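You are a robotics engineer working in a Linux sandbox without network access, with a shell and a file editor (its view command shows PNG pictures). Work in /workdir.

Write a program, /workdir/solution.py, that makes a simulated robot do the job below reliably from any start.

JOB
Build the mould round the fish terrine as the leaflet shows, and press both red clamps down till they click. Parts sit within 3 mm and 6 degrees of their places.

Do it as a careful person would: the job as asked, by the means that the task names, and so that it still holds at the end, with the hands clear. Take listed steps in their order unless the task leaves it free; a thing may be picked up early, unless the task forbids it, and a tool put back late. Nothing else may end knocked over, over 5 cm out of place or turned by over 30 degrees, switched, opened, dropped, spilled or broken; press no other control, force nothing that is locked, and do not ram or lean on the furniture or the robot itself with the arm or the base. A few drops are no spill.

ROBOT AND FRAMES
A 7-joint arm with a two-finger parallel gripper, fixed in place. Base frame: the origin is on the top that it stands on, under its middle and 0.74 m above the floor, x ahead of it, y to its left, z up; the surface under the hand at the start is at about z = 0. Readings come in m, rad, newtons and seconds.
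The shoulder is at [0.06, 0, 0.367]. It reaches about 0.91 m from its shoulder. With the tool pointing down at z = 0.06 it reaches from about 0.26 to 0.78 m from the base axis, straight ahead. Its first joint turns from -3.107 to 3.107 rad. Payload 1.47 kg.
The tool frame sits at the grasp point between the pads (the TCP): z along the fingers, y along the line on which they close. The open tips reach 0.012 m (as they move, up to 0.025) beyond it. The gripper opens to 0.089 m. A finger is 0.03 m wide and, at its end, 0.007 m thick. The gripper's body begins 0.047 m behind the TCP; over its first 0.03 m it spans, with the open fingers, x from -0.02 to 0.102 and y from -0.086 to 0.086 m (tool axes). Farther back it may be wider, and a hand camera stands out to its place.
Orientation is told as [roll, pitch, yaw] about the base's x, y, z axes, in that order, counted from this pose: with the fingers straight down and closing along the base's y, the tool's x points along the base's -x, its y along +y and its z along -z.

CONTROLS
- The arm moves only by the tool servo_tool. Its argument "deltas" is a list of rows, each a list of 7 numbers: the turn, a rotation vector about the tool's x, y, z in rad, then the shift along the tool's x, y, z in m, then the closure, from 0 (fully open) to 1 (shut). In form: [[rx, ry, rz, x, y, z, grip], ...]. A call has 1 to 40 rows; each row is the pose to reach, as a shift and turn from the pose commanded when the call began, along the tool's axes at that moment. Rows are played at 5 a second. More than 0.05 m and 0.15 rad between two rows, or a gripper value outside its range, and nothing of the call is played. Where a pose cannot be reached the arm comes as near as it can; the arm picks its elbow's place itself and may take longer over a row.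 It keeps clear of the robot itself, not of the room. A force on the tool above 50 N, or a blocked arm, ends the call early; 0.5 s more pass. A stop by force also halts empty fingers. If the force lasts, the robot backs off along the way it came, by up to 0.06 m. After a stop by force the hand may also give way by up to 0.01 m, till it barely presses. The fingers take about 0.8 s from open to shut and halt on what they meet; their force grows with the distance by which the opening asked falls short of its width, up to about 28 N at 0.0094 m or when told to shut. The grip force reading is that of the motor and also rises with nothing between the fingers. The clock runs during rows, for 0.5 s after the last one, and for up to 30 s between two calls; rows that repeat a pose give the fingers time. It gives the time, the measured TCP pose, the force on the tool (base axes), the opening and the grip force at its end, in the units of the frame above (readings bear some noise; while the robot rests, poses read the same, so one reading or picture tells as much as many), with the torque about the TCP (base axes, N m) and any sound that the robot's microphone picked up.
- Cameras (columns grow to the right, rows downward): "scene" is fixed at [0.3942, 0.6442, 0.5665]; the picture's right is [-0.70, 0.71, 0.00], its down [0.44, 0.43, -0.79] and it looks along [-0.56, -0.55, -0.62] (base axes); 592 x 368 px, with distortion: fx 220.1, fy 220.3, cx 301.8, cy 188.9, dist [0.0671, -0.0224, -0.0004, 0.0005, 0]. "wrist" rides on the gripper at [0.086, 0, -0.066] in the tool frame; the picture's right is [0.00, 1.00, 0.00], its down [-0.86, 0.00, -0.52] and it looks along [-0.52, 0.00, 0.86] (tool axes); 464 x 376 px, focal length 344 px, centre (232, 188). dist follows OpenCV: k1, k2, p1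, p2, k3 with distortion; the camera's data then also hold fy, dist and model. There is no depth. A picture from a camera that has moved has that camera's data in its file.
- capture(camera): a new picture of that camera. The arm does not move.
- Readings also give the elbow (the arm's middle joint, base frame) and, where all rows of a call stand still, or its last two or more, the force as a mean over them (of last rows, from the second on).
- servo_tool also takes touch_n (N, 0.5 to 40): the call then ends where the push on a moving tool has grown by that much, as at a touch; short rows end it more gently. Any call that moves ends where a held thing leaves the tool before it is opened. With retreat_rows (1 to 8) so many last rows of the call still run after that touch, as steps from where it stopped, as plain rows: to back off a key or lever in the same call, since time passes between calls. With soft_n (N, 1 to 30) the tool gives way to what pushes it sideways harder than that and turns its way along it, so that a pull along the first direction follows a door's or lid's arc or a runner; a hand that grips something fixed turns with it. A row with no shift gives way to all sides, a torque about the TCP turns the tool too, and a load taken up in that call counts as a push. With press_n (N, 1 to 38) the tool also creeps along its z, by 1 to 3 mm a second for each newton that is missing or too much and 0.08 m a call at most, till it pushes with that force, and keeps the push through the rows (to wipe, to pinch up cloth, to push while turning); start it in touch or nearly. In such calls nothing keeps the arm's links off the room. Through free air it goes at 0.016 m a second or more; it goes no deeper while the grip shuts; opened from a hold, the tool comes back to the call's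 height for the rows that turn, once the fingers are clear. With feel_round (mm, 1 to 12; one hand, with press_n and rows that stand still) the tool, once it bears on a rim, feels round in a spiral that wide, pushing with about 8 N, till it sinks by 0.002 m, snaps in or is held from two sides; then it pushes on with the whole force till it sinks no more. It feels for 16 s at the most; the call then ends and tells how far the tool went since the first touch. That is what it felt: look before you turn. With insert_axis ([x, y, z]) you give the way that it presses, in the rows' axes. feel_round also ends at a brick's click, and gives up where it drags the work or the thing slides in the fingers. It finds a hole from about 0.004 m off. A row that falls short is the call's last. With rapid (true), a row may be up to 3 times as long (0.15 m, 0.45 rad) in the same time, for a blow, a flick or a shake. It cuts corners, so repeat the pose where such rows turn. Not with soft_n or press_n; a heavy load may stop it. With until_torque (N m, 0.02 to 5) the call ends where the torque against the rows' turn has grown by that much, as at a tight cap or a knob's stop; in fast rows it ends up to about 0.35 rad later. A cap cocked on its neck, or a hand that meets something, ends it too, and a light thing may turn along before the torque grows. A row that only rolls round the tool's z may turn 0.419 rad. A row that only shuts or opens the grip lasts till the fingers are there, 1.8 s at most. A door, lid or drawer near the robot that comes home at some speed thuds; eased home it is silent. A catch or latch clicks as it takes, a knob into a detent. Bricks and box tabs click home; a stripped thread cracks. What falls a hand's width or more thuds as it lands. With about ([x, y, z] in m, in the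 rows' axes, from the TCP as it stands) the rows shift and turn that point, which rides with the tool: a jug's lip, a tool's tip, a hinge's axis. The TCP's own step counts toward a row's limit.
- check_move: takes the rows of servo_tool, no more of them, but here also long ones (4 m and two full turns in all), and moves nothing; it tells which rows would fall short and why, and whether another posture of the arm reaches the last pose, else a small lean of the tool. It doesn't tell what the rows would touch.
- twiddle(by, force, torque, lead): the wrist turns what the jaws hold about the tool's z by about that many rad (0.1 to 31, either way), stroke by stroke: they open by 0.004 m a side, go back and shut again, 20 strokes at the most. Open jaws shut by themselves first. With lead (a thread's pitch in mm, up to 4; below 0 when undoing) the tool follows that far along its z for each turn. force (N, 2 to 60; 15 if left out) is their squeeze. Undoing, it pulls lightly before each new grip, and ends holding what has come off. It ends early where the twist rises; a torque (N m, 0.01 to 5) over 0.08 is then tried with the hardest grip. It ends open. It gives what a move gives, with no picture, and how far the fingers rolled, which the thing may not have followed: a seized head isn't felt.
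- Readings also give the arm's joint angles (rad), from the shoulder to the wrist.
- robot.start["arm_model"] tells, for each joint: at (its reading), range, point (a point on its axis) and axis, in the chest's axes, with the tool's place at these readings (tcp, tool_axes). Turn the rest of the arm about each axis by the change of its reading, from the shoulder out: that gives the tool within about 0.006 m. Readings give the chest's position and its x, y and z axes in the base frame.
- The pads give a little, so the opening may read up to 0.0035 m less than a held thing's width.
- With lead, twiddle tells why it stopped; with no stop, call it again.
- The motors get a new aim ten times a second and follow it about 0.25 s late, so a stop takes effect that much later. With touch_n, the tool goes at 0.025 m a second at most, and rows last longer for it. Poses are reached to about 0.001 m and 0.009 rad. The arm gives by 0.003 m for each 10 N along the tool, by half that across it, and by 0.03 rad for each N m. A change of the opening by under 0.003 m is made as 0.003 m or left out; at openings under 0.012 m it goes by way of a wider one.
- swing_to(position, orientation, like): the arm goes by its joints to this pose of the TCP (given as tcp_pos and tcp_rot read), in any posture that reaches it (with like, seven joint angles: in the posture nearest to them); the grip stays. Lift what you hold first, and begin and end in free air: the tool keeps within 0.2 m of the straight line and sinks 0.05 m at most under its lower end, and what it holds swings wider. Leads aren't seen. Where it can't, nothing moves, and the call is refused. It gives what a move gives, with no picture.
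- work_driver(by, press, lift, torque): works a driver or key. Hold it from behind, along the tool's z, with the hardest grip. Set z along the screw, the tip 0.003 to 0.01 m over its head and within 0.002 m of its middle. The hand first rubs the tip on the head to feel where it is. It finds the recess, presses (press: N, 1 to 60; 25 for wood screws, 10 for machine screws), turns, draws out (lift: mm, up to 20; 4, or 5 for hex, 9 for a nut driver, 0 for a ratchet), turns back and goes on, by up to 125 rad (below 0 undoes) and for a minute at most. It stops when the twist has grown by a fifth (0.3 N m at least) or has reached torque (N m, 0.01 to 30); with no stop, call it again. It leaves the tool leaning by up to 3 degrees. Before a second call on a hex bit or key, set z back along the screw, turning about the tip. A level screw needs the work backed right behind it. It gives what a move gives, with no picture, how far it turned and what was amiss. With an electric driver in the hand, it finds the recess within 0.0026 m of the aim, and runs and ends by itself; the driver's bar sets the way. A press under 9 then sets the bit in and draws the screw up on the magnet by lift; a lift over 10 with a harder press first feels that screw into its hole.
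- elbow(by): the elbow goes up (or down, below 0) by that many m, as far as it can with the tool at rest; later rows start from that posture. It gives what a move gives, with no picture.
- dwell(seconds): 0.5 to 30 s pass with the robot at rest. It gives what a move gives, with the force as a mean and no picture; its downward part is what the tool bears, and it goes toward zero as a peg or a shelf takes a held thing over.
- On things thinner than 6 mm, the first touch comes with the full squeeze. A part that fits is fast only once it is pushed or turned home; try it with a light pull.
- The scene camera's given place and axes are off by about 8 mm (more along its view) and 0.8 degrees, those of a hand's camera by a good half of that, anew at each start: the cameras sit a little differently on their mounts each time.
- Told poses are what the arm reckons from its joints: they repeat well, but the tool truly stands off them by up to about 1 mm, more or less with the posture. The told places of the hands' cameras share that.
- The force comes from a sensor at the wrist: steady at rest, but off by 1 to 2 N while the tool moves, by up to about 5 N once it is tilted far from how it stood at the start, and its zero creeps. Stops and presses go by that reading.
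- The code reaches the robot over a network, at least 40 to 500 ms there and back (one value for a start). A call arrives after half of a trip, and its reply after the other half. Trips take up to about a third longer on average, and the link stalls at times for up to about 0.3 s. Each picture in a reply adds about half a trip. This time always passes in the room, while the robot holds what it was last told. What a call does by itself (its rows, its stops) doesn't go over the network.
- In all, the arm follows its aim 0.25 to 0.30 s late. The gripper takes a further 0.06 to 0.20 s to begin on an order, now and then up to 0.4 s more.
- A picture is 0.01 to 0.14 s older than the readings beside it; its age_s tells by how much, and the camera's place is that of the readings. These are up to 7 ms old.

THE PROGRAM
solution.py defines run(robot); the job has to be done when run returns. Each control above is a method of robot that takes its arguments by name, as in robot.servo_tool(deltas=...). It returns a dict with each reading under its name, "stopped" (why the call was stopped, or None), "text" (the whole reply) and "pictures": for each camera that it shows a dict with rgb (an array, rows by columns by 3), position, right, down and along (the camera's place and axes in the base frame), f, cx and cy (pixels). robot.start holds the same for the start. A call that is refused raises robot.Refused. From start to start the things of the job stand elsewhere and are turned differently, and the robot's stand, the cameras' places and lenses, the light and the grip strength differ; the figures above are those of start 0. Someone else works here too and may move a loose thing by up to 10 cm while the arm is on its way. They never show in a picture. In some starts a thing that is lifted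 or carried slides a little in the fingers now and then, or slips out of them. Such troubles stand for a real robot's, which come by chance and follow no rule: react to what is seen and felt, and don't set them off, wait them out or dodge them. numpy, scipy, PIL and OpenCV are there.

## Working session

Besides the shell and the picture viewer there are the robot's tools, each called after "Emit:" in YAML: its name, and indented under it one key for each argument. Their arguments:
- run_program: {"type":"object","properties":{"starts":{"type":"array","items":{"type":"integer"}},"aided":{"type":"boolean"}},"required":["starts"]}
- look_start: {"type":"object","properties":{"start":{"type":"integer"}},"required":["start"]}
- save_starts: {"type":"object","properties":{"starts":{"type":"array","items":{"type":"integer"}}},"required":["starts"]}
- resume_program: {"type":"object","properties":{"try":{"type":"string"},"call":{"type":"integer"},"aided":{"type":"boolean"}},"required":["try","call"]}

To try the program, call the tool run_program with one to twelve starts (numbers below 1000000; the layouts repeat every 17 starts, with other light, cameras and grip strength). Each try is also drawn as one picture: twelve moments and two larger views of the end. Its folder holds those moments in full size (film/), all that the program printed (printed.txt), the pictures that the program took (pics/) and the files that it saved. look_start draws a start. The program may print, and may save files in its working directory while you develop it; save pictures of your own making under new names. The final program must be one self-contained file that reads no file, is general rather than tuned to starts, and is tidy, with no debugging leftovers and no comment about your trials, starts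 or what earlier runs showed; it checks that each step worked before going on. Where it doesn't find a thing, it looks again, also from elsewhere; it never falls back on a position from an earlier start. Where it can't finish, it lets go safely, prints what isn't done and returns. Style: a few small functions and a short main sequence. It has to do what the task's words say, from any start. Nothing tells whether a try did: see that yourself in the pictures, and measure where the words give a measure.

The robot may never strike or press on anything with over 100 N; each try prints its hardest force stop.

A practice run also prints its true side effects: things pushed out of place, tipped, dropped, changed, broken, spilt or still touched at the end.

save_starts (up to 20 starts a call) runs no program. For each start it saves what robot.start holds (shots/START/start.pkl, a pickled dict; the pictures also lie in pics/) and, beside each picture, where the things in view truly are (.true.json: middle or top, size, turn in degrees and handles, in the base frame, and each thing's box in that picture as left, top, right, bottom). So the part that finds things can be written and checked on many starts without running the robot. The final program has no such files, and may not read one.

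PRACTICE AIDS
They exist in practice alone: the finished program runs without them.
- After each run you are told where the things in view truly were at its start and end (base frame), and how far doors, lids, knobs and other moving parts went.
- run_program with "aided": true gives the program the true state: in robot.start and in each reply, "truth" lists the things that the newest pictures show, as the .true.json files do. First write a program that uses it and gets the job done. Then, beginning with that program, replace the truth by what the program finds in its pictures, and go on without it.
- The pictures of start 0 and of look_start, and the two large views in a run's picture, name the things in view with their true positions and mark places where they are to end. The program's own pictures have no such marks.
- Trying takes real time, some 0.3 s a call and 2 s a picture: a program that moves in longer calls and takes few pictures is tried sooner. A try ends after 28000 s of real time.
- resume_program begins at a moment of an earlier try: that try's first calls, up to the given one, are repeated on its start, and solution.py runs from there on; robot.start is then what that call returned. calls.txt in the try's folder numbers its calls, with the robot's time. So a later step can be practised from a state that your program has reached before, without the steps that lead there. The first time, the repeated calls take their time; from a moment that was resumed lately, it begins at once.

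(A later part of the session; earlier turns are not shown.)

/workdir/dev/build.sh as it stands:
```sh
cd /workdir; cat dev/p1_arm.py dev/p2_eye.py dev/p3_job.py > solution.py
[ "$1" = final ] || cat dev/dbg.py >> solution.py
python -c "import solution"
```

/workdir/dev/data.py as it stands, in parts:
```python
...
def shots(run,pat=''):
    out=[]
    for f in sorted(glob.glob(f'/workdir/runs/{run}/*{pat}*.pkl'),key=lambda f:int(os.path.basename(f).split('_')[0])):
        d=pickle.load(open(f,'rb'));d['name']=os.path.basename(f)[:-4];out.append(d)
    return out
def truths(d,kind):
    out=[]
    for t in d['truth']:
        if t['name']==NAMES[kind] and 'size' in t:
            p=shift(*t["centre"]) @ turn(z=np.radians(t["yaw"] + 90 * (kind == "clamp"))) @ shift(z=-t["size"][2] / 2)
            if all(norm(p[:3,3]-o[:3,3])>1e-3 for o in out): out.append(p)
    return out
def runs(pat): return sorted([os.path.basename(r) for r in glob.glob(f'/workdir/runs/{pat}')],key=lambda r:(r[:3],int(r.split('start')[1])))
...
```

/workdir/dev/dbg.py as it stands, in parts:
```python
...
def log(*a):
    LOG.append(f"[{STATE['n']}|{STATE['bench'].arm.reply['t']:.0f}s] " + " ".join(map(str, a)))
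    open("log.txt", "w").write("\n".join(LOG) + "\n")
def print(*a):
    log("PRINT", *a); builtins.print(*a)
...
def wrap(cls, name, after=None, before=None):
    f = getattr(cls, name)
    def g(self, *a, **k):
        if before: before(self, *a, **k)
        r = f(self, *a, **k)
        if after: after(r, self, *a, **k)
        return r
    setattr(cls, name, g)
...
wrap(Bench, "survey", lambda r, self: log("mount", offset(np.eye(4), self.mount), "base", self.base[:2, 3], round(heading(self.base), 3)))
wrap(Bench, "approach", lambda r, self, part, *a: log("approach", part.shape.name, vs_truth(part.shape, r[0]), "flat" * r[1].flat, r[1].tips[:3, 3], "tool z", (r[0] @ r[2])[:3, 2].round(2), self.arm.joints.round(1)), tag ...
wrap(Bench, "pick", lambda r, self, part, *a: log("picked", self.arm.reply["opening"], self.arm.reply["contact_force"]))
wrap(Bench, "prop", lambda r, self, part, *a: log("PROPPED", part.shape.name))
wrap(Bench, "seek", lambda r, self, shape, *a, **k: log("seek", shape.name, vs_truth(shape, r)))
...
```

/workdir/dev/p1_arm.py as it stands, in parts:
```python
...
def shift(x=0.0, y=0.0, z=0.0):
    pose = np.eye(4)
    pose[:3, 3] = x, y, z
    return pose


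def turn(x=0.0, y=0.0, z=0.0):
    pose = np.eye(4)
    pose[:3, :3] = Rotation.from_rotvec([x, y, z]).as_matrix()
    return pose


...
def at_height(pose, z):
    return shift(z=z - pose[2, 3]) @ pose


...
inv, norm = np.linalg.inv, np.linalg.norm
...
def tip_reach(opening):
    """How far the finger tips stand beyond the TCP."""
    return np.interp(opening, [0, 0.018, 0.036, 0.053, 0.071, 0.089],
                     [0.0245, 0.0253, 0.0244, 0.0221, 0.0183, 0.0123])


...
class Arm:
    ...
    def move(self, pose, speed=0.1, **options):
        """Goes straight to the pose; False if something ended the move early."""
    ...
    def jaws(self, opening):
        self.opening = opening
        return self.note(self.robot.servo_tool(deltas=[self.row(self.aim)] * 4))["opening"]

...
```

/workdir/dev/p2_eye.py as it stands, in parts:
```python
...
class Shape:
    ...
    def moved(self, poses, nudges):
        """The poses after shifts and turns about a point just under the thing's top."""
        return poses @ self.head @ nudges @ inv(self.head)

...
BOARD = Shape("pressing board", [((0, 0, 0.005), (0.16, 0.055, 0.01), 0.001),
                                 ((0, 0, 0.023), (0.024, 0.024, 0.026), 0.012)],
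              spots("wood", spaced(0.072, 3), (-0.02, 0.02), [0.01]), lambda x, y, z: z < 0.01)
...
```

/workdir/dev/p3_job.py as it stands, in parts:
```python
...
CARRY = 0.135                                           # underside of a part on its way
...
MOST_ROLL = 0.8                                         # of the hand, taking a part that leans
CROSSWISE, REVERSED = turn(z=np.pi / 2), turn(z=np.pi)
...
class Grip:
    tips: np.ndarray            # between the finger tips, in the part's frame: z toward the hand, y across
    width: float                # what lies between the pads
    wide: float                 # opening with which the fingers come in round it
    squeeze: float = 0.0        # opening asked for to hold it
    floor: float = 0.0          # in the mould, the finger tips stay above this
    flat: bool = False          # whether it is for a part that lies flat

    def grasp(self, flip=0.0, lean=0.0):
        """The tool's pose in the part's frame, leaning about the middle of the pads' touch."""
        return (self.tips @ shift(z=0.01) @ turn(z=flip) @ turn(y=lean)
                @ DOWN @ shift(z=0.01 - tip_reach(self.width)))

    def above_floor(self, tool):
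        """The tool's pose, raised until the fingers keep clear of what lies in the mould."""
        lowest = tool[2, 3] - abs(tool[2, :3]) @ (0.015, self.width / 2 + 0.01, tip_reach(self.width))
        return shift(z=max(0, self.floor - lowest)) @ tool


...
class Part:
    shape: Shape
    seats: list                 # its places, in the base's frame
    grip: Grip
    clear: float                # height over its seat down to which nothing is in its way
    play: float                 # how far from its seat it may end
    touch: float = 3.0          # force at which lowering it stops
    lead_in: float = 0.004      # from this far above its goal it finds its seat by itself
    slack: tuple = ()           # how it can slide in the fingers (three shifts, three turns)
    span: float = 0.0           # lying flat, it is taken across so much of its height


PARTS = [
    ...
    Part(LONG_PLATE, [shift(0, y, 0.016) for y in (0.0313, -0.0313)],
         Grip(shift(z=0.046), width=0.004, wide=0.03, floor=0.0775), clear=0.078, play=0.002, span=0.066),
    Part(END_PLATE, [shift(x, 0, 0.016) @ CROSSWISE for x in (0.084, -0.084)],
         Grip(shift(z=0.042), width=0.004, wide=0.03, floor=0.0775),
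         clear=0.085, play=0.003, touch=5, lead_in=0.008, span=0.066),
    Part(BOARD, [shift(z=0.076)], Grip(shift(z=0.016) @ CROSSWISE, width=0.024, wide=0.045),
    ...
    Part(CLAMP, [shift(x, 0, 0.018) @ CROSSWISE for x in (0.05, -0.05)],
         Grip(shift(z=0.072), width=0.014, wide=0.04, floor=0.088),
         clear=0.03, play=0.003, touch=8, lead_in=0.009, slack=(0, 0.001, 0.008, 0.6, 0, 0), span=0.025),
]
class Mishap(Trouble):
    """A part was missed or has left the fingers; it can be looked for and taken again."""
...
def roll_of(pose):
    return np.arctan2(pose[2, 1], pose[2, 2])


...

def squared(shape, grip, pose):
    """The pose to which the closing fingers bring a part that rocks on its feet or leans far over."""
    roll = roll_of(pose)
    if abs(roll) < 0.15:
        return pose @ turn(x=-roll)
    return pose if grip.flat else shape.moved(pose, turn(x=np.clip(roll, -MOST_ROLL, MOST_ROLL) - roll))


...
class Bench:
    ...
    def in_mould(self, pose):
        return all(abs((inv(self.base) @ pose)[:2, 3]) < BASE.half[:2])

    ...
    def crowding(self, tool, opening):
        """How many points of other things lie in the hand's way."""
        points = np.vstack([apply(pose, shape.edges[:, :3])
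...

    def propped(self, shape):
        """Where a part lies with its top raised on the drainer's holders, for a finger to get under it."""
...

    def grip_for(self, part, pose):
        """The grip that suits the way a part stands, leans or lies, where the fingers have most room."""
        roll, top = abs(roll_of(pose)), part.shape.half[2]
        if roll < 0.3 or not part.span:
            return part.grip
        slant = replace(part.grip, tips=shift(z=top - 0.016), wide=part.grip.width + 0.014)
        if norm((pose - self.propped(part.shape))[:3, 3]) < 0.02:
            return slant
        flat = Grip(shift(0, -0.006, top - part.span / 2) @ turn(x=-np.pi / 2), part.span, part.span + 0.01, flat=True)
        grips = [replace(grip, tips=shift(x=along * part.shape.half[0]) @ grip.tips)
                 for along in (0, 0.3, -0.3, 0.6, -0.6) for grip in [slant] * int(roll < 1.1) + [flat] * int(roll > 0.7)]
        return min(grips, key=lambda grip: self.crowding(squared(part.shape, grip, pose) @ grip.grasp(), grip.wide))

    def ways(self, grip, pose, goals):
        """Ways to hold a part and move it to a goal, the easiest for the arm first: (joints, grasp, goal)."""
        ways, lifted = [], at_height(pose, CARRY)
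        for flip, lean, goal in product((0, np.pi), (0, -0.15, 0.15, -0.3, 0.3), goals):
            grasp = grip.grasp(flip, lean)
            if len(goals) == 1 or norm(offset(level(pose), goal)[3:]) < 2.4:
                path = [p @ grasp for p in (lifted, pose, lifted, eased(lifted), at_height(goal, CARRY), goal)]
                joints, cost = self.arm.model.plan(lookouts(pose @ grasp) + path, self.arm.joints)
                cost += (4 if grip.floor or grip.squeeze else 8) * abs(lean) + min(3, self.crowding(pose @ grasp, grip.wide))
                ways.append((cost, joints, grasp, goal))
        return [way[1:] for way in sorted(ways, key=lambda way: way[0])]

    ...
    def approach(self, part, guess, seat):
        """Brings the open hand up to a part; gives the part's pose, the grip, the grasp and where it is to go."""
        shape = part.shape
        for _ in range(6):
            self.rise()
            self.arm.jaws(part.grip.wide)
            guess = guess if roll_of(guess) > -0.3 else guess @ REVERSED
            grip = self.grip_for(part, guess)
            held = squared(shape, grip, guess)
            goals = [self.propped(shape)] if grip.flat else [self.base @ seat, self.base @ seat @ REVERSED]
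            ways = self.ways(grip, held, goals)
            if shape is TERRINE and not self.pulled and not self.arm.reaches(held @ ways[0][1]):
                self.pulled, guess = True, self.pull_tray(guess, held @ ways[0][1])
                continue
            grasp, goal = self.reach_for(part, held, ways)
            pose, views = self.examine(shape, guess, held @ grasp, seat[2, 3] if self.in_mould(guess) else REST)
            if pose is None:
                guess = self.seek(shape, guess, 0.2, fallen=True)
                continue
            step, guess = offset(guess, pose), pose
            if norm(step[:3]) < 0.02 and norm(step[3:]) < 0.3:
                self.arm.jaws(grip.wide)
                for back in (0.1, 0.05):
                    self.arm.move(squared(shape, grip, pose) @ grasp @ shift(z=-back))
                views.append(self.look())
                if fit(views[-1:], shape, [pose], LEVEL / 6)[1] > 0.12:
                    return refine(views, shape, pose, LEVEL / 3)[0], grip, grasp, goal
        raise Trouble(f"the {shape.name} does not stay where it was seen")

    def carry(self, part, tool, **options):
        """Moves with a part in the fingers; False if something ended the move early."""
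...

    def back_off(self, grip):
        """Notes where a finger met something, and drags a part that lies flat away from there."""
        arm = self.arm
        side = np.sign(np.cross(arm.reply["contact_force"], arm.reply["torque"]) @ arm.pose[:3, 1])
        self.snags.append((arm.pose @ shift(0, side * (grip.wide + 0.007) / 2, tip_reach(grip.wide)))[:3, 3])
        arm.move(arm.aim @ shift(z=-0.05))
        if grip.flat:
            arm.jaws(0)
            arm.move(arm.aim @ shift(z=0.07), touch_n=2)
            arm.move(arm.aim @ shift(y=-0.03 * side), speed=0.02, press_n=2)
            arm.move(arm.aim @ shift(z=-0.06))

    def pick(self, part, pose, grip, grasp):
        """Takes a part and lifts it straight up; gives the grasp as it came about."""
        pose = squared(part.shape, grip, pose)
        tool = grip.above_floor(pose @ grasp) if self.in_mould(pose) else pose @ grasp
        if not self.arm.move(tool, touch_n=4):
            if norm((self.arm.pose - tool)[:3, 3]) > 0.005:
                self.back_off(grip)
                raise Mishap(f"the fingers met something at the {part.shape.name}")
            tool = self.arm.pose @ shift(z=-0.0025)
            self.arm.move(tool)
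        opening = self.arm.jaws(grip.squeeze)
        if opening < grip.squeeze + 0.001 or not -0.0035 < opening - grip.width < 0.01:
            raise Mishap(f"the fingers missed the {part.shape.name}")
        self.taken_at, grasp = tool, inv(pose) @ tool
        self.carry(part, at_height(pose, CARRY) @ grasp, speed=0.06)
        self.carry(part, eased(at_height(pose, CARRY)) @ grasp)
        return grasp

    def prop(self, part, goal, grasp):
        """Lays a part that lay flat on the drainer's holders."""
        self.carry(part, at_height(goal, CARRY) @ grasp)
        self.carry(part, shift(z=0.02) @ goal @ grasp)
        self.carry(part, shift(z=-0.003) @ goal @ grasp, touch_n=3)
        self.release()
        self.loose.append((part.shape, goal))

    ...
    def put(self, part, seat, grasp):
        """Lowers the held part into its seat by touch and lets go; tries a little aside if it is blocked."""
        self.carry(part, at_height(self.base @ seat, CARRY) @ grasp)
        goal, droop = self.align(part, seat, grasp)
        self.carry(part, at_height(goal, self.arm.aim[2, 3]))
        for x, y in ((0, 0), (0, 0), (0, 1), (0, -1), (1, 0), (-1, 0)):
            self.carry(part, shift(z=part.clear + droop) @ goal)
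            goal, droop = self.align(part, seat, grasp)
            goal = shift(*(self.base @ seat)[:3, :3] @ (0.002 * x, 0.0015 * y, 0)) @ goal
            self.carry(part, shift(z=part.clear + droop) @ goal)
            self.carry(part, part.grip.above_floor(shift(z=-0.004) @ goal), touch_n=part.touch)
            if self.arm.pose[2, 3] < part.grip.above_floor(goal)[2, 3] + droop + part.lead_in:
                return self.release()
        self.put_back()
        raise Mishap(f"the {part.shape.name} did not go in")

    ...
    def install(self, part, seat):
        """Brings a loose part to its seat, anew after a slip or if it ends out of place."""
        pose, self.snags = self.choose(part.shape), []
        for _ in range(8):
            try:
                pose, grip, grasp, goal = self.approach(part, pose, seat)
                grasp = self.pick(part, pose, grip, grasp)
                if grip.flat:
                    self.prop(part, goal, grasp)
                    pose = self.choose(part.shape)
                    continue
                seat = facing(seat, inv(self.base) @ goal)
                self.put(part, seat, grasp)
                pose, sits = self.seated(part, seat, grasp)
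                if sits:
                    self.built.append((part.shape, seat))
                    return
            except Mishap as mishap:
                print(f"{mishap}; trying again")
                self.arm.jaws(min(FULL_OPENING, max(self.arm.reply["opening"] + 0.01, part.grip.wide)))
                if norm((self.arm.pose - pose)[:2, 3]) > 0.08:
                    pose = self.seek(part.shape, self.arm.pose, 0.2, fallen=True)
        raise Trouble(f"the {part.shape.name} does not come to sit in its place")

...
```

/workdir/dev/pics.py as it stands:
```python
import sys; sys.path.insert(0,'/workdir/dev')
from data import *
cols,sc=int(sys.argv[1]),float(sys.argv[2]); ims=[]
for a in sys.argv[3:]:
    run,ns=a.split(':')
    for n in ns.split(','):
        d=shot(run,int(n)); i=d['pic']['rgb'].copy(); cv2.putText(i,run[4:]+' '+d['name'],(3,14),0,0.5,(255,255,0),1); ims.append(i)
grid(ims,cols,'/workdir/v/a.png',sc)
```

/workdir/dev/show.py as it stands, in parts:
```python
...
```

```bash
cd /workdir; grep -v -E "    fit|  base" runs/027_start44/log.txt | cut -c1-190 | head -70
```

```text
[6|426s] seek end plate err [ 1.1 -0.4 -0.1] 0.1 tilt 107.0/107
[6|437s]   ways [1.4 1.6 3.2] 2.5
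[9|459s] approach end plate err [0.  0.1 0. ] -0.0 tilt 0.0/0  [0.    0.    0.042] tool z [ 0.1   0.11 -0.99] [ 0.5  0.9 -0.   1.3  0.1  0.8 -0.4]
[9|463s]   move True {'touch_n': 4} [-0.0003 -0.     -0.0003] 0.0304  None
[9|465s]   shut 0.004 [0.3, -0.8, 0.7]
[9|470s] picked 0.004 [0.5, -0.5, 0.3]
[10|473s]   in hand [-0.  0.  0. -0. -0.  0.] err [-0.1 -0.4 -0.4] -0.2 tilt 0.2/0
[11|476s]   in hand [ 0. -0.  0. -0. -0.  0.] err [-0.3  0.6 -0.5] -0.2 tilt 0.2/0
[11|481s]   move True {'touch_n': 5} [ 0.0002 -0.0003 -0.    ] 0.004  None
[11|484s] put
[13|493s] SEATED end plate [-0.0001 -0.0004  0.      0.      0.      0.0046] err [ 0.1 -0.1  0. ] -0.1 tilt 0.0/0
[13|499s]   ways [   3.4    4.  1008.1] 2.7
[16|520s] approach end plate err [-0.7  0.4 -0.2] -0.1 tilt 106.8/107 flat [ 0.    -0.006  0.033] tool z [ 0.4   0.05 -0.92] [ 0.9  0.6 -0.4  2.2 -0.4 -0.1  0.2]
[16|524s]   move False {'touch_n': 4} [-0.0034 -0.0002  0.0088] 0.0759 row 3: the force on the tool changed by None
[16|524s]   !! snag [0.4, -1.3, 1.7] [0.07, 0.11, 0.04] [ 0.7336 -0.616   0.2872]
[16|528s]   shut 0.0 [0.4, -0.6, 0.2]
[16|530s]   move False {'touch_n': 2} [-0.0123 -0.0013  0.0262] 0.0 row 3: the force on the tool changed by None
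[16|533s]   move True {'speed': 0.02, 'press_n': 2} [ 0.002  -0.0004 -0.0026] 0.0  None
[16|534s]   backed off [0.5217 0.3091 0.0055]
[16|534s] PRINT the fingers met something at the end plate; trying again
[16|542s]   ways [   1.8    2.2 1007. ] 2.4
[19|562s] approach end plate err [-1.   0.4 -0.8] 0.0 tilt 107.7/108 flat [ 0.0276 -0.006   0.033 ] tool z [ 0.41  0.04 -0.91] [ 1.   0.6 -0.4  2.3  0.1 -0.1 -0.3]
[19|565s]   move False {'touch_n': 4} [-0.0037 -0.0006  0.0086] 0.0759 row 3: the force on the tool changed by None
[19|565s]   !! snag [0.1, -1.3, 1.8] [0.07, 0.08, 0.04] [ 0.7309 -0.6119  0.3023]
[19|568s]   shut 0.0 [0.5, -0.3, 0.4]
[19|571s]   move False {'touch_n': 2} [-0.0111 -0.0011  0.0263] 0.0 row 3: the force on the tool changed by None
[19|574s]   move True {'speed': 0.02, 'press_n': 2} [ 0.0004  0.0001 -0.0028] 0.0  None
[19|575s]   backed off [0.5074 0.2851 0.0058]
[19|575s] PRINT the fingers met something at the end plate; trying again
[19|583s]   ways [1008.4 1008.8 1009. ] 2.7
[22|604s] approach end plate err [-0.6  0.1  0.2] 0.2 tilt 108.7/108 flat [-0.0276 -0.006   0.033 ] tool z [ 0.25 -0.2  -0.95] [ 0.7  0.8 -0.1  1.8 -0.5  0.6  0.2]
[22|607s]   move False {'touch_n': 4} [-0.0011  0.0014  0.0057] 0.0759 row 4: the force on the tool changed by None
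[22|607s]   !! snag [0.4, -0.3, 1.5] [0.05, 0.1, -0.02] [ 0.7283 -0.6063  0.3193]
[22|611s]   shut 0.0 [0.2, -0.3, 0.1]
[22|614s]   move False {'touch_n': 2} [-0.0071  0.0056  0.0265] 0.0 row 3: the force on the tool changed by None
[22|616s]   move True {'speed': 0.02, 'press_n': 2} [ 0.0009 -0.0001 -0.003 ] 0.0  None
[22|618s]   backed off [0.5454 0.3277 0.0014]
[22|618s] PRINT the fingers met something at the end plate; trying again
[22|626s]   ways [   3.5    3.9 1008.1] 2.6
[25|645s] approach end plate err [-0.4 -1.2 -0.3] 0.1 tilt 94.4/90 flat [ 0.    -0.006  0.033] tool z [ 0.24  0.17 -0.96] [ 0.3  0.6  0.1  2.1 -0.2  0.1 -0.3]
[25|648s]   move False {'touch_n': 4} [-0.001  -0.0009  0.0063] 0.0759 row 4: the force on the tool changed by None
[25|648s]   !! snag [0.5, -0.6, 0.4] [0.04, 0.04, 0.0] [ 0.7665 -0.6378  0.0748]
[25|652s]   shut 0.0 [0.4, 0.1, 0.2]
[25|655s]   move False {'touch_n': 2} [-0.0081 -0.0062  0.0313] 0.0 row 3: the force on the tool changed by None
[25|657s]   move True {'speed': 0.02, 'press_n': 2} [ 0.0013  0.0024 -0.004 ] 0.0  None
[25|659s]   backed off [0.5363 0.3011 0.014 ]
[25|659s] PRINT the fingers met something at the end plate; trying again
[25|666s]   ways [   1.4    1.8 1006.8] 2.7
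[27|687s]   ways [   2.7    2.9 1007.1] 2.7
[30|707s] approach end plate err [-0.3  0.3 -0.5] 0.2 tilt 112.8/114 flat [ 0.0276 -0.006   0.033 ] tool z [ 0.47 -0.01 -0.88] [ 1.1  0.7 -0.5  2.3  0.2 -0.2 -0.3]
[30|711s]   move False {'touch_n': 4} [-0.0049  0.0005  0.0088] 0.0759 row 3: the force on the tool changed by None
[30|711s]   !! snag [0.4, 0.1, 0.7] [0.05, 0.06, -0.02] [ 0.7086 -0.5929  0.3826]
[30|714s]   shut 0.0 [0.5, -0.2, -0.1]
[30|717s]   move False {'touch_n': 2} [-0.0121 -0.      0.0246] 0.0 row 3: the force on the tool changed by None
[30|720s]   move True {'speed': 0.02, 'press_n': 2} [ 0.0021 -0.0002 -0.0046] 0.0  None
[30|721s]   backed off [0.5187 0.2799 0.0057]
[30|721s] PRINT the fingers met something at the end plate; trying again
[30|729s]   ways [1008.8 1009.1 1009.1] 2.7
[33|751s] approach end plate err [-0.9 -0.4 -0. ] 0.6 tilt 108.8/108 flat [-0.0276 -0.006   0.033 ] tool z [ 0.25 -0.21 -0.95] [ 0.7  0.8 -0.1  1.8 -0.5  0.6  0.1]
[33|754s]   move False {'touch_n': 4} [-0.0018  0.0023  0.006 ] 0.0759 row 4: the force on the tool changed by None
[33|754s]   !! snag [0.9, -0.4, 1.4] [0.06, 0.14, -0.02] [ 0.7557 -0.5702  0.3221]
[33|758s]   shut 0.0 [0.6, -0.2, 0.2]
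[33|761s]   move False {'touch_n': 2} [-0.0063  0.0053  0.0261] 0.0 row 3: the force on the tool changed by None
[33|763s]   move True {'speed': 0.02, 'press_n': 2} [ 0.0002 -0.0008 -0.0041] 0.0  None
[33|765s]   backed off [0.5491 0.3258 0.0018]
[33|765s] PRINT the fingers met something at the end plate; trying again
[33|772s]   ways [   3.4    3.8 1008.1] 2.4
[35|793s]   ways [   1.4    1.7 1006.7] 2.5
[38|813s] approach end plate err [-0.   0.2 -0.4] 0.4 tilt 90.3/90 flat [ 0.0276 -0.006   0.033 ] tool z [ 0.19  0.22 -0.96] [ 0.4  0.6  0.1  2.2  0.5  0.1 -0.9]
[38|816s]   move True {'touch_n': 4} [0.0001 0.0006 0.0001] 0.0759  None
```

```bash
cd /workdir; grep -v -E "    fit" runs/027_start44/log.txt | cut -c1-190 | sed -n '/38|816/,$p'; OMP_NUM_THREADS=1 python dev/pics.py 3 1 027_start44:25,39,41,42,43,44
```

```text
[38|816s]   move True {'touch_n': 4} [0.0001 0.0006 0.0001] 0.0759  None
[38|818s]   shut 0.066 [0.7, 0.4, 0.0]
[38|822s] picked 0.066 [0.7, 0.1, -0.6]
[38|829s]   move False {'touch_n': 3} [0.0015 0.0006 0.0085] 0.066 row 3: the force on the tool changed by None
[38|832s] PROPPED end plate
[38|839s]   ways [2.1 2.5 9.6] 2.6
[41|863s] approach end plate err [-0.5 -1.5 -0.4] -0.1 tilt 81.4/79  [0.   0.   0.05] tool z [ 0.84 -0.52 -0.15] [ 0.7  1.  -0.3  1.5 -1.2  0.5  0.7]
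[41|866s]   move False {'touch_n': 4} [ 0.0011 -0.0004  0.0026] 0.0175 row 4: the force on the tool changed by None
[41|870s]   shut 0.0079 [0.7, -0.4, 4.3]
[41|876s] picked 0.004 [0.1, -0.1, -0.3]
[42|879s]   in hand [-0.  0.  0.  0. -0. -0.] err [ 0.4 -2.8 12.4] -0.4 tilt 0.1/3
[42|879s]   base err [-1.  -0.9  0. ] -0.3 tilt 0.0/0
[43|882s]   in hand [ 0.  0. -0.  0.  0. -0.] err [-0.  -2.4 12.1] -0.3 tilt 0.1/3
[43|882s]   base err [-1.  -0.7  0. ] -0.3 tilt 0.0/0
[43|886s]   move False {'touch_n': 5} [ 0.0012 -0.0004  0.0341] 0.004 row 3: the force on the tool changed by None
[44|888s]   in hand [ 0. -0.  0.  0. -0. -0.] err [ 2.  -2.1 11.1] -0.3 tilt 0.2/1
[44|888s]   base err [-1.1 -0.9  0. ] -0.3 tilt 0.0/0
[44|892s]   move False {'touch_n': 5} [-0.0006 -0.0001  0.0318] 0.004 row 3: the force on the tool changed by None
[45|894s]   in hand [ 0.  0.  0. -0.  0. -0.] err [ 0.1 -2.3 12.7] -0.4 tilt 0.3/4
[45|894s]   base err [-1.  -0.7  0. ] -0.3 tilt 0.0/0
[45|898s]   move False {'touch_n': 5} [-0.0005 -0.0001  0.0336] 0.004 row 3: the force on the tool changed by None
[46|900s]   in hand [-0.  0.  0. -0. -0.  0.] err [ 2.3 -1.8 12. ] -0.9 tilt 0.2/2
[46|900s]   base err [-0.9 -0.9  0. ] -0.3 tilt 0.0/0
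[46|904s]   move False {'touch_n': 5} [0.0003 0.0003 0.0334] 0.004 row 3: the force on the tool changed by None
[47|905s]   in hand [-0.  0.  0. -0.  0. -0.] err [ 1.8 -1.3 12. ] -0.4 tilt 0.2/2
[47|905s]   base err [-0.9 -0.6  0. ] -0.3 tilt 0.0/0
[47|910s]   move False {'touch_n': 5} [-0.0011  0.0009  0.0152] 0.004 row 4: the force on the tool changed by None
[48|912s]   in hand [ 0. -0.  0. -0. -0.  0.] err [ 1.7  0.  11.3] -0.0 tilt 0.1/5
[48|912s]   base err [-1.  -0.7  0. ] -0.3 tilt 0.0/0
[48|915s]   move False {'touch_n': 5} [0.0004 0.0003 0.0489] 0.004 row 2: the force on the tool changed by None
[48|918s]   move False {} [-0.1221 -0.0637  0.0013] 0.0 row 7: the held thing left the tool; th None
[48|927s]   move True {'touch_n': 3} [-0.0001 -0.0005 -0.0007] 0.0  None
[48|931s] PRINT the end plate did not go in; trying again
[54|953s] seek end plate err [ 0.7 -0.1 -0.4] 0.4 tilt 108.7/108
[54|953s] !! FAILED end plate the end plate does not come to sit in its place
```

View /workdir/v/a.png

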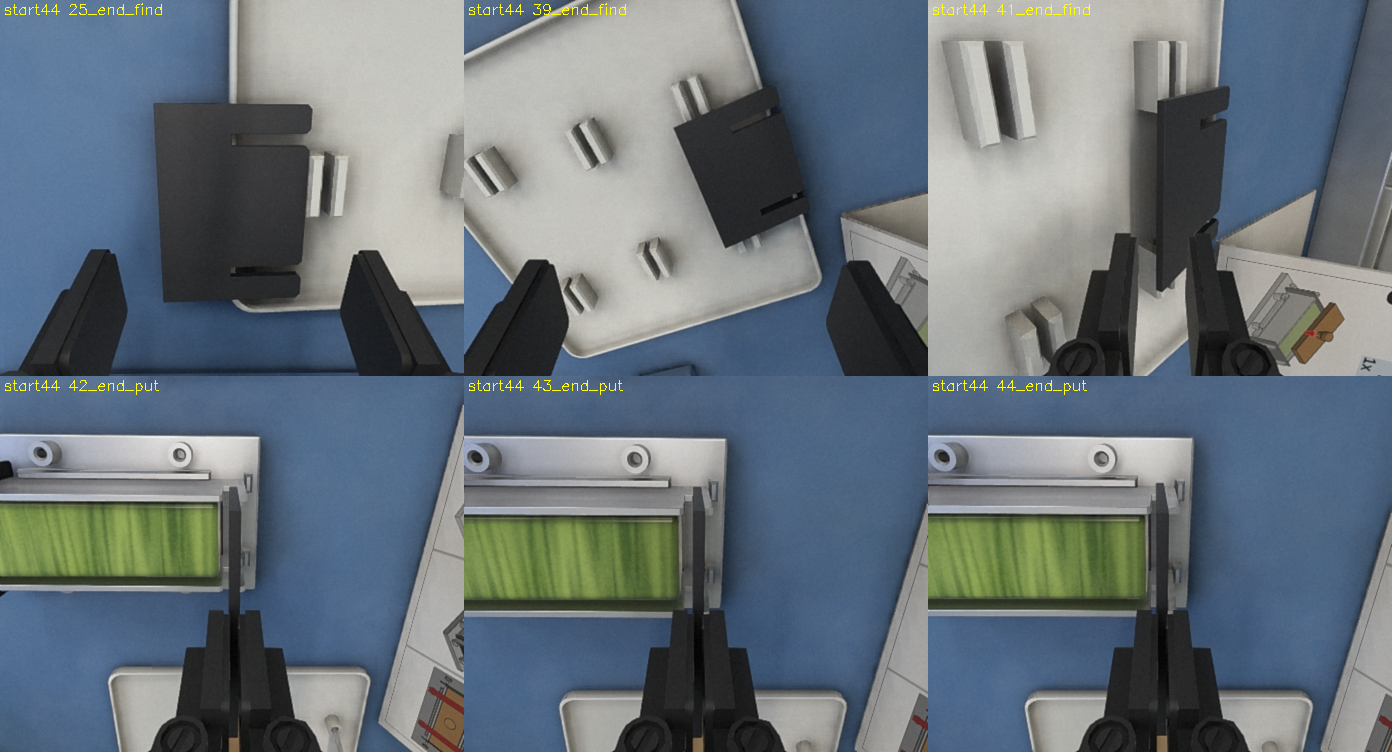

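```bash
cd /workdir; python - <<'E'
p='dev/p3_job.py'; s=open(p).read()
def rep(a,b):
    global s
    assert s.count(a)==1,(s.count(a),a)
    s=s.replace(a,b)
rep('''    def above_floor(self, tool):
        """The tool's pose, raised until the fingers keep clear of what lies in the mould."""
        lowest = tool[2, 3] - abs(tool[2, :3]) @ (0.015, self.width / 2 + 0.01, tip_reach(self.width))
        return shift(z=max(0, self.floor - lowest)) @ tool
''','''    def above(self, floor, tool):
        """The tool's pose, raised until the fingers keep clear of a floor."""
        lowest = tool[2, 3] - abs(tool[2, :3]) @ (0.015, self.width / 2 + 0.01, tip_reach(self.width))
        return shift(z=max(0, floor - lowest)) @ tool
''')
rep('''    floor: float = 0.0          # in the mould, the finger tips stay above this
    flat: bool = False          # whether it is for a part that lies flat
''','''    stance: str = "standing"    # of the part that it is for; else "leaning" or "lying"
''')
rep('''    span: float = 0.0           # lying flat, it is taken across so much of its height
''','''    span: float = 0.0           # lying flat, it is taken across so much of its height
    floor: float = 0.0          # in the mould, the finger tips stay above this
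''')
rep('''         Grip(shift(z=0.046), width=0.004, wide=0.03, floor=0.0775), clear=0.078, play=0.002, span=0.066),''',
'''         Grip(shift(z=0.046), width=0.004, wide=0.03), clear=0.078, play=0.002, span=0.066, floor=0.0775),''')
rep('''         Grip(shift(z=0.042), width=0.004, wide=0.03, floor=0.0775),
         clear=0.085, play=0.003, touch=5, lead_in=0.008, span=0.066),''','''         Grip(shift(z=0.042), width=0.004, wide=0.03),
         clear=0.085, play=0.003, touch=5, lead_in=0.008, span=0.066, floor=0.0775),''')
rep('''         Grip(shift(z=0.072), width=0.014, wide=0.04, floor=0.088),
         clear=0.03, play=0.003, touch=8, lead_in=0.009, slack=(0, 0.001, 0.008, 0.6, 0, 0), span=0.025),''',
'''         Grip(shift(z=0.072), width=0.014, wide=0.04), clear=0.03, play=0.003, touch=8, lead_in=0.009,
         slack=(0, 0.001, 0.008, 0.6, 0, 0), span=0.025, floor=0.088),''')
rep('''def squared(shape, grip, pose):
    """The pose to which the closing fingers bring a part that rocks on its feet or leans far over."""
    roll = roll_of(pose)
    if abs(roll) < 0.15:
        return pose @ turn(x=-roll)
    return pose if grip.flat else shape.moved(pose, turn(x=np.clip(roll, -MOST_ROLL, MOST_ROLL) - roll))
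''','''def righting(grip, pose):
    """The turn that the fingers give a part that rocks on its feet or leans far over."""
    roll = roll_of(pose)
    kept = {"standing": 0 if abs(roll) < 0.15 else roll, "leaning": min(roll, MOST_ROLL), "lying": roll}
    return turn(x=kept[grip.stance] - roll)


def entered(shape, grip, pose):
    """The part's pose as the fingers meet it: righted, but with its top where it is."""
    return shape.moved(pose, righting(grip, pose)) if grip.stance == "leaning" else pose @ righting(grip, pose)


def lying_grip(part, roll):
    """The grip from above, across the height of a part that lies flat or slopes."""
    skew = roll - np.clip(roll, np.pi / 2 - 0.1, np.pi / 2 + 0.1)
    width, depth = part.span * np.cos(skew), 0.006 + part.span / 2 * abs(np.sin(skew))
    tips = shift(z=part.shape.half[2] - part.span / 2) @ turn(x=-np.pi / 2 - skew) @ shift(z=-depth)
    return Grip(tips, width, width + 0.012, stance="lying")
''')
rep('''        slant = replace(part.grip, tips=shift(z=top - 0.016), wide=part.grip.width + 0.014)
        if norm((pose - self.propped(part.shape))[:3, 3]) < 0.02:
            return slant
        flat = Grip(shift(0, -0.006, top - part.span / 2) @ turn(x=-np.pi / 2), part.span, part.span + 0.01, flat=True)
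        grips = [replace(grip, tips=shift(x=along * part.shape.half[0]) @ grip.tips)
                 for along in (0, 0.3, -0.3, 0.6, -0.6) for grip in [slant] * int(roll < 1.1) + [flat] * int(roll > 0.7)]
        return min(grips, key=lambda grip: self.crowding(squared(part.shape, grip, pose) @ grip.grasp(), grip.wide))
''','''        leaning = Grip(shift(z=top - 0.016), part.grip.width, part.grip.width + 0.016, stance="leaning")
        if norm((pose - self.propped(part.shape))[:3, 3]) < 0.02:
            return leaning
        kinds = [leaning] * int(roll < 1.1) + [lying_grip(part, roll)] * int(roll > 0.7)
        grips = [replace(grip, tips=shift(x=along * part.shape.half[0]) @ grip.tips)
                 for along in (0, 0.3, -0.3, 0.6, -0.6) for grip in kinds]
        return min(grips, key=lambda grip: self.crowding(entered(part.shape, grip, pose) @ grip.grasp(), grip.wide))

    def goals(self, part, grip, seat):
        """Where a part goes next: to its seat, or to the drainer's holders to be gripped anew."""
        if grip.stance == "lying":
            return [self.propped(part.shape)]
        goal = self.ledge if grip.stance == "leaning" and not part.slack else self.base @ seat
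        return [goal, goal @ REVERSED]
''')
rep('''    def ways(self, grip, pose, goals):''','''    def ways(self, part, grip, pose, goals):''')
rep('''(4 if grip.floor or grip.squeeze else 8)''','''(8 if part.shape is BOARD or grip.stance == "lying" else 4)''')
rep('''            held = squared(shape, grip, guess)
            goals = [self.propped(shape)] if grip.flat else [self.base @ seat, self.base @ seat @ REVERSED]
            ways = self.ways(grip, held, goals)
''','''            held = entered(shape, grip, guess)
            ways = self.ways(part, grip, held, self.goals(part, grip, seat))
''')
rep('''self.arm.move(squared(shape, grip, pose) @ grasp @ shift(z=-back))''','''self.arm.move(entered(shape, grip, pose) @ grasp @ shift(z=-back))''')
rep('''        if grip.flat:
            arm.jaws(0)''','''        if grip.stance == "lying":
            arm.jaws(0)''')
rep('''        pose = squared(part.shape, grip, pose)
        tool = grip.above_floor(pose @ grasp) if self.in_mould(pose) else pose @ grasp
        if not self.arm.move(tool, touch_n=4):
            if norm((self.arm.pose - tool)[:3, 3]) > 0.005:
                self.back_off(grip)
                raise Mishap(f"the fingers met something at the {part.shape.name}")
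            tool = self.arm.pose @ shift(z=-0.0025)
            self.arm.move(tool)
        opening''','''        floor = part.floor if self.in_mould(pose) and grip.stance == "standing" else 0
        tool = grip.above(floor, entered(part.shape, grip, pose) @ grasp)
        if not self.arm.move(tool, touch_n=4):
            if norm((self.arm.pose - tool)[:3, 3]) > 0.005:
                self.back_off(grip)
                raise Mishap(f"the fingers met something at the {part.shape.name}")
            tool = self.arm.pose @ shift(z=-0.0025)
            self.arm.move(tool)
        pose = pose @ righting(grip, pose)
        if grip.stance == "leaning":
            tool = pose @ grasp
            self.arm.move(tool, touch_n=4)
        opening''')
rep('''    def prop(self, part, goal, grasp):
        """Lays a part that lay flat on the drainer's holders."""
        self.carry(part, at_height(goal, CARRY) @ grasp)
        self.carry(part, shift(z=0.02) @ goal @ grasp)''','''    def park(self, part, goal, grasp):
        """Lays or stands a part that had fallen on the drainer's holders."""
        self.carry(part, at_height(goal, CARRY) @ grasp)
        self.carry(part, shift(z=0.035) @ goal @ grasp)''')
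rep('''part.grip.above_floor(shift(z=-0.004) @ goal)''','''part.grip.above(part.floor, shift(z=-0.004) @ goal)''')
rep('''part.grip.above_floor(goal)[2, 3]''','''part.grip.above(part.floor, goal)[2, 3]''')
rep('''                if grip.flat:
                    self.prop(part, goal, grasp)''','''                if not self.in_mould(goal):
                    self.park(part, goal, grasp)''')
rep('''        for _ in range(8):
            try:''','''        for _ in range(12):
            try:''')
open(p,'w').write(s)
p='dev/dbg.py'; s=open(p).read()
s=s.replace('"flat" * r[1].flat','r[1].stance').replace('wrap(Bench, "prop", lambda r, self, part, *a: log("PROPPED"','wrap(Bench, "park", lambda r, self, part, *a: log("PROPPED"')
open(p,'w').write(s)
E
grep -n "squared\|\.flat\|above_floor" dev/p3_job.py
sh dev/build.sh; OMP_NUM_THREADS=1 python dev/resume.py 025_start43:59:3 025_start44:57:3; python -c "import solution"
```

```text
(no output)
```

Emit:
resume_program:
  try: "025_start44"
  call: 194
  aided: true

```text
start 44: the program ran to its end; ended at 905 s after 248 calls; force stops 1, the hardest at 50 N; side effects: none; picture: runs/028_start44/film.png
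truly, at the start (base frame, m): mould base middle [0.447, 0.158, 0.016], turned -43.0 degrees; long side plate middle [0.696, 0.254, 0.037], turned -130.0 degrees; end plate middle [0.678, 0.345, 0.037], turned -130.0 degrees; long side plate middle [0.751, 0.207, 0.037], turned -130.0 degrees; end plate middle [0.603, 0.256, 0.037], turned -130.0 degrees; fish terrine middle [0.259, -0.057, 0.029], turned -133.0 degrees; pressing board middle [0.314, -0.109, 0.022], turned -133.0 degrees; bridge clamp middle [0.359, -0.151, 0.051], turned -43.0 degrees; bridge clamp middle [0.397, -0.187, 0.051], turned -43.0 degrees; terrine mould leaflet middle [0.687, -0.109, 0.133], turned -135.0 degrees; terrine tray middle [0.323, -0.117, 0.009], turned -133.0 degrees
truly, at the end (base frame, m): mould base middle [0.447, 0.158, 0.016], turned -43.0 degrees; long side plate middle [0.469, 0.181, 0.049], turned -43.0 degrees; end plate middle [0.386, 0.216, 0.049], turned -133.0 degrees; long side plate middle [0.426, 0.136, 0.049], turned -44.0 degrees; end plate middle [0.789, 0.186, 0.01], turned -127.0 degrees; fish terrine middle [0.448, 0.158, 0.051], turned -43.0 degrees; pressing board middle [0.314, -0.109, 0.022], turned -133.0 degrees; bridge clamp middle [0.359, -0.151, 0.051], turned -43.0 degrees; bridge clamp middle [0.397, -0.187, 0.051], turned -43.0 degrees; plate drainer middle [0.69, 0.276, 0.01], turned -128.0 degrees; terrine mould leaflet middle [0.687, -0.109, 0.133], turned -135.0 degrees
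```

```bash
cd /workdir; grep -v -E "    fit|  base" runs/028_start44/log.txt | cut -c1-170 | tail -n +11 | head -60
```

```text
[13|496s] SEATED end plate [-0.     -0.0001  0.      0.      0.      0.005 ] err [ 0.9 -0.5  0. ] -0.0 tilt 0.0/1
[13|502s]   ways [1008.6 1009.5 1009.7] 2.6
[16|523s] approach end plate err [-0.6  0.1  0.2] 0.0 tilt 107.1/107 lying [ 0.     -0.012   0.0353] tool z [ 0.08 -0.07 -0.99] [ 0.4  0.7  0.1  1.9 -0.3  0.6 -0.1]
[16|526s]   move True {'touch_n': 4} [0.0004 0.0002 0.0003] 0.0769  None
[16|528s]   shut 0.038 [2.9, -5.7, 19.7]
[16|528s] PRINT the fingers missed the end plate; trying again
[16|538s]   ways [1008.  1008.7 1008.8] 2.6
[18|559s]   ways [   3.2    3.9 1008.3] 2.6
[21|578s] approach end plate err [-0.1  0.7 -0.3] -0.1 tilt 90.3/90 lying [ 0.    -0.006  0.033] tool z [ 0.2   0.23 -0.95] [ 0.3  0.7  0.2  2.2 -0.1  0.1 -0.3]
[21|582s]   move True {'touch_n': 4} [0.0004 0.0005 0.0012] 0.0779  None
[21|584s]   shut 0.0119 [0.2, -0.6, 2.3]
[21|584s] PRINT the fingers missed the end plate; trying again
[21|592s]   ways [   3.2    3.9 1008.4] 2.5
[23|612s]   ways [   3.3    3.7 1008.1] 2.6
[26|632s] approach end plate err [-0.8  0.6 -0.1] 0.4 tilt 88.8/90 lying [ 0.    -0.006  0.033] tool z [ 0.17  0.24 -0.95] [ 0.4  0.6  0.2  2.2 -0.1  0.  -0.3]
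[26|636s]   move True {'touch_n': 4} [0.0004 0.0001 0.0001] 0.0779  None
[26|638s]   shut 0.0125 [1.1, -0.2, 0.9]
[26|638s] PRINT the fingers missed the end plate; trying again
[26|646s]   ways [   3.2    4.3 1008.3] 2.6
[28|667s]   ways [   3.3    6.3 1008.1] 2.6
[31|687s] approach end plate err [-0.7  0.4 -0.6] -0.3 tilt 89.9/90 lying [ 0.    -0.006  0.033] tool z [ 0.21  0.21 -0.96] [ 0.6  0.6  0.1  2.2 -0.2  0.   0. ]
[31|690s]   move True {'touch_n': 4} [-0.0001  0.0005 -0.0001] 0.0779  None
[31|692s]   shut 0.066 [1.0, 1.4, 2.6]
[31|696s] picked 0.066 [0.6, -0.1, -0.2]
[31|705s]   move True {'touch_n': 3} [-0.0009  0.0002 -0.0007] 0.066  None
[31|708s] PROPPED end plate
[31|715s]   ways [2.  2.4 9.3] 2.5
[34|737s] approach end plate err [-0.2 -0.7 -0.4] -0.0 tilt 73.9/74 leaning [0.   0.   0.05] tool z [ 0.82 -0.5  -0.28] [ 0.7  1.  -0.3  1.5 -1.2  0.5  0.7]
[34|741s]   move False {'touch_n': 4} [-0.0023  0.0023  0.0062] 0.0201 row 4: the force on the tool changed by None
[34|741s]   !! snag [0.9, -0.2, 1.6] [0.01, 0.07, -0.07] [ 0.5326 -0.4462  0.7192]
[34|742s]   backed off [0.7459 0.2143 0.0075]
[34|742s] PRINT the fingers met something at the end plate; trying again
[40|765s] seek end plate err [ 2.1  1.2 -0.5] 0.3 tilt 76.1/74
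[40|776s]   ways [2.3 2.5 8.5] 1.9
[43|799s] approach end plate err [-0.8 -2.1 -0.5] 0.3 tilt 77.1/74 leaning [0.   0.   0.05] tool z [ 0.84 -0.49 -0.22] [ 0.8  1.  -0.4  1.5 -1.   0.4  0.6]
[43|802s]   move False {'touch_n': 4} [-0.0058  0.0029  0.0076] 0.0201 row 3: the force on the tool changed by None
[43|802s]   !! snag [0.7, 0.0, 1.4] [0.06, 0.1, -0.06] [ 0.5468 -0.428   0.7196]
[43|804s]   backed off [0.7488 0.2121 0.0077]
[43|804s] PRINT the fingers met something at the end plate; trying again
[49|826s] seek end plate err [2.1 1.3 0. ] -0.1 tilt 76.5/75
[49|837s]   ways [2.5 4.4 7.8] 2.5
[52|861s] approach end plate err [-0.8 -2.2 -0.6] -0.2 tilt 77.3/75 leaning [0.   0.   0.05] tool z [ 0.91 -0.35 -0.21] [ 0.8  1.1 -0.5  1.5 -1.4  0.2  1. ]
[52|864s]   move False {'touch_n': 4} [-0.0088  0.0019  0.0079] 0.0201 row 3: the force on the tool changed by None
[52|864s]   !! snag [0.8, 0.6, 1.7] [0.04, 0.01, -0.04] [ 0.5491 -0.4249  0.7197]
[52|866s]   backed off [0.7555 0.2082 0.0094]
[52|866s] PRINT the fingers met something at the end plate; trying again
[58|888s] seek end plate err [1.5 0.7 0.2] 0.2 tilt 77.0/76
[58|900s]   ways [1006.8 1009.4 1015.5] 2.6
[58|900s] !! FAILED end plate the end plate is out of reach
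```

```bash
cd /workdir; grep -n -i -E "50|force" runs/028_start44/printed.txt | head; grep -n -i "stop" runs/028_start44/calls.txt | head; OMP_NUM_THREADS=1 python dev/pics.py 4 0.8 028_start44:16,17,21,22,26,27,34,43; ls runs/028_start44 | grep -v pkl
```

```text
calls.txt
film
film.png
log.txt
pics
printed.txt
solution.py
```

View /workdir/v/a.png

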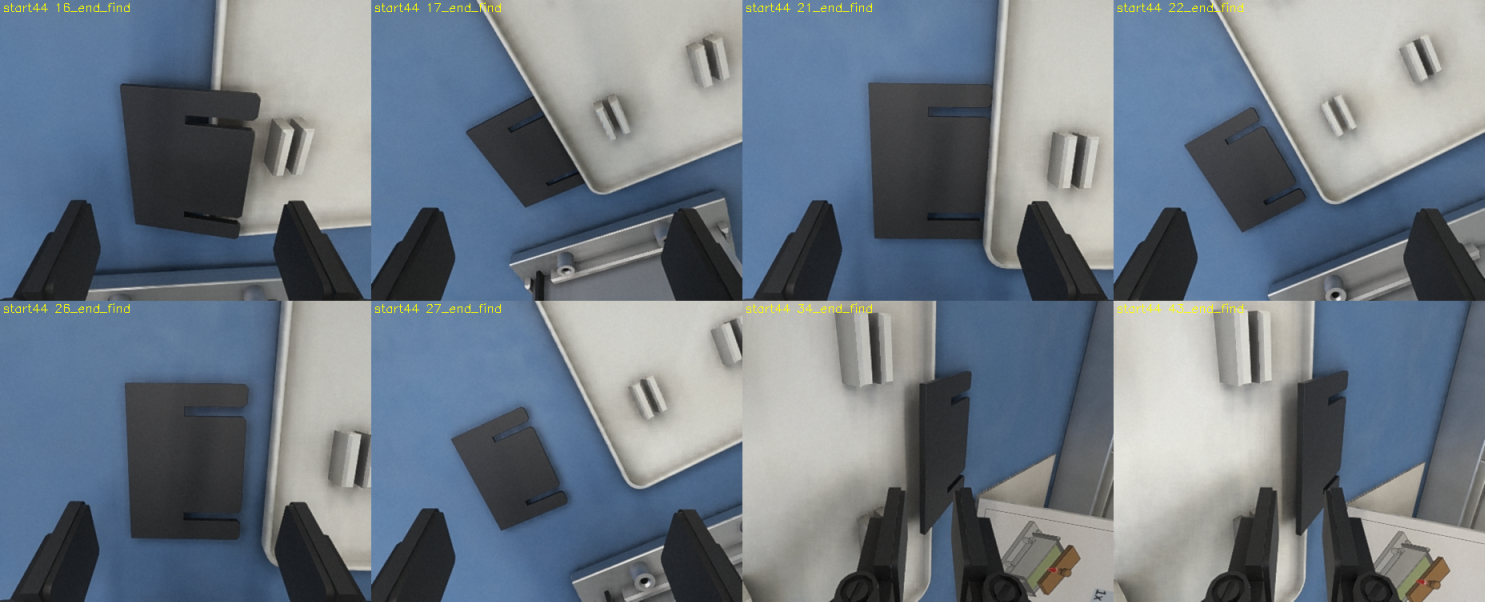

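```bash
cd /workdir; for f in runs/02[1-3]_*/log.txt; do grep -H "seek" $f | awk -F'[][|]' '$2>23' | cut -c1-120; done | head -20; cat > /tmp/t.py <<'E'
import sys; sys.path.insert(0,'/workdir/dev')
from data import *
for r in runs('023_*')[:12]:
    ds=shots(r,'survey'); T={}
    for d in ds:
        for k in ('drainer','long','end','tray','clamp','terrine','board'):
            t=truths(d,k)
            if len(t)>len(T.get(k,[])): T[k]=t
    if 'drainer' in T and 'tray' in T: print(r,[ (inv(T['drainer'][0])@p)[:2,3].round(3).tolist() for p in T['long']+T['end']],[ (inv(T['tray'][0])@p)[:2,3].round(3).tolist() for p in T['clamp']+T['terrine']])
E
OMP_NUM_THREADS=1 python /tmp/t.py
```

```text
023_start34 [[-0.0, 0.0], [0.0, 0.072], [-0.057, -0.073], [0.058, -0.072]] [[0.0, 0.049], [-0.001, 0.101], [-0.001, -0.088]]
023_start35 [[0.0, -0.0], [0.001, 0.071], [-0.059, -0.073], [0.058, -0.072]] [[0.0, 0.05], [0.0, 0.101], [0.0, -0.088]]
023_start36 [[0.0, 0.0], [0.0, 0.072], [-0.058, -0.072], [0.058, -0.072]] [[-0.0, 0.049], [-0.0, 0.101], [-0.001, -0.088]]
023_start37 [[0.0, 0.0], [0.0, 0.072], [-0.057, -0.072], [0.059, -0.071]] [[-0.0, 0.049], [0.001, 0.101], [-0.002, -0.088]]
023_start38 [[0.0, 0.0], [0.001, 0.071], [-0.058, -0.073], [0.059, -0.072]] [[0.0, 0.049], [0.001, 0.101], [0.001, -0.088]]
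023_start39 [[0.0, 0.0], [0.0, 0.072], [-0.057, -0.073], [0.059, -0.071]] [[0.001, 0.05], [-0.0, 0.102], [0.001, -0.088]]
023_start40 [[0.0, -0.0], [0.001, 0.072], [-0.058, -0.072], [0.058, -0.071]] [[0.001, 0.05], [0.001, 0.102], [-0.001, -0.087]]
023_start41 [[-0.0, 0.0], [-0.0, 0.072], [-0.058, -0.071], [0.057, -0.072]] [[0.0, 0.05], [0.0, 0.101], [-0.0, -0.088]]
023_start42 [[0.0, 0.0], [0.0, 0.072], [-0.058, -0.072], [0.058, -0.072]] [[0.0, 0.049], [-0.001, 0.101], [-0.001, -0.088]]
023_start43 [[0.0, 0.0], [-0.001, 0.072], [-0.059, -0.072], [0.058, -0.073]] [[0.0, 0.05], [0.0, 0.102], [0.0, -0.088]]
023_start44 [[0.0, 0.0], [0.001, 0.072], [-0.058, -0.072], [0.058, -0.073]] [[0.0, 0.05], [0.001, 0.102], [-0.0, -0.088]]
023_start45 [[0.0, 0.0], [-0.0, 0.072], [-0.055, -0.072], [0.058, -0.071]] [[0.0, 0.05], [0.0, 0.102], [-0.0, -0.088]]
```

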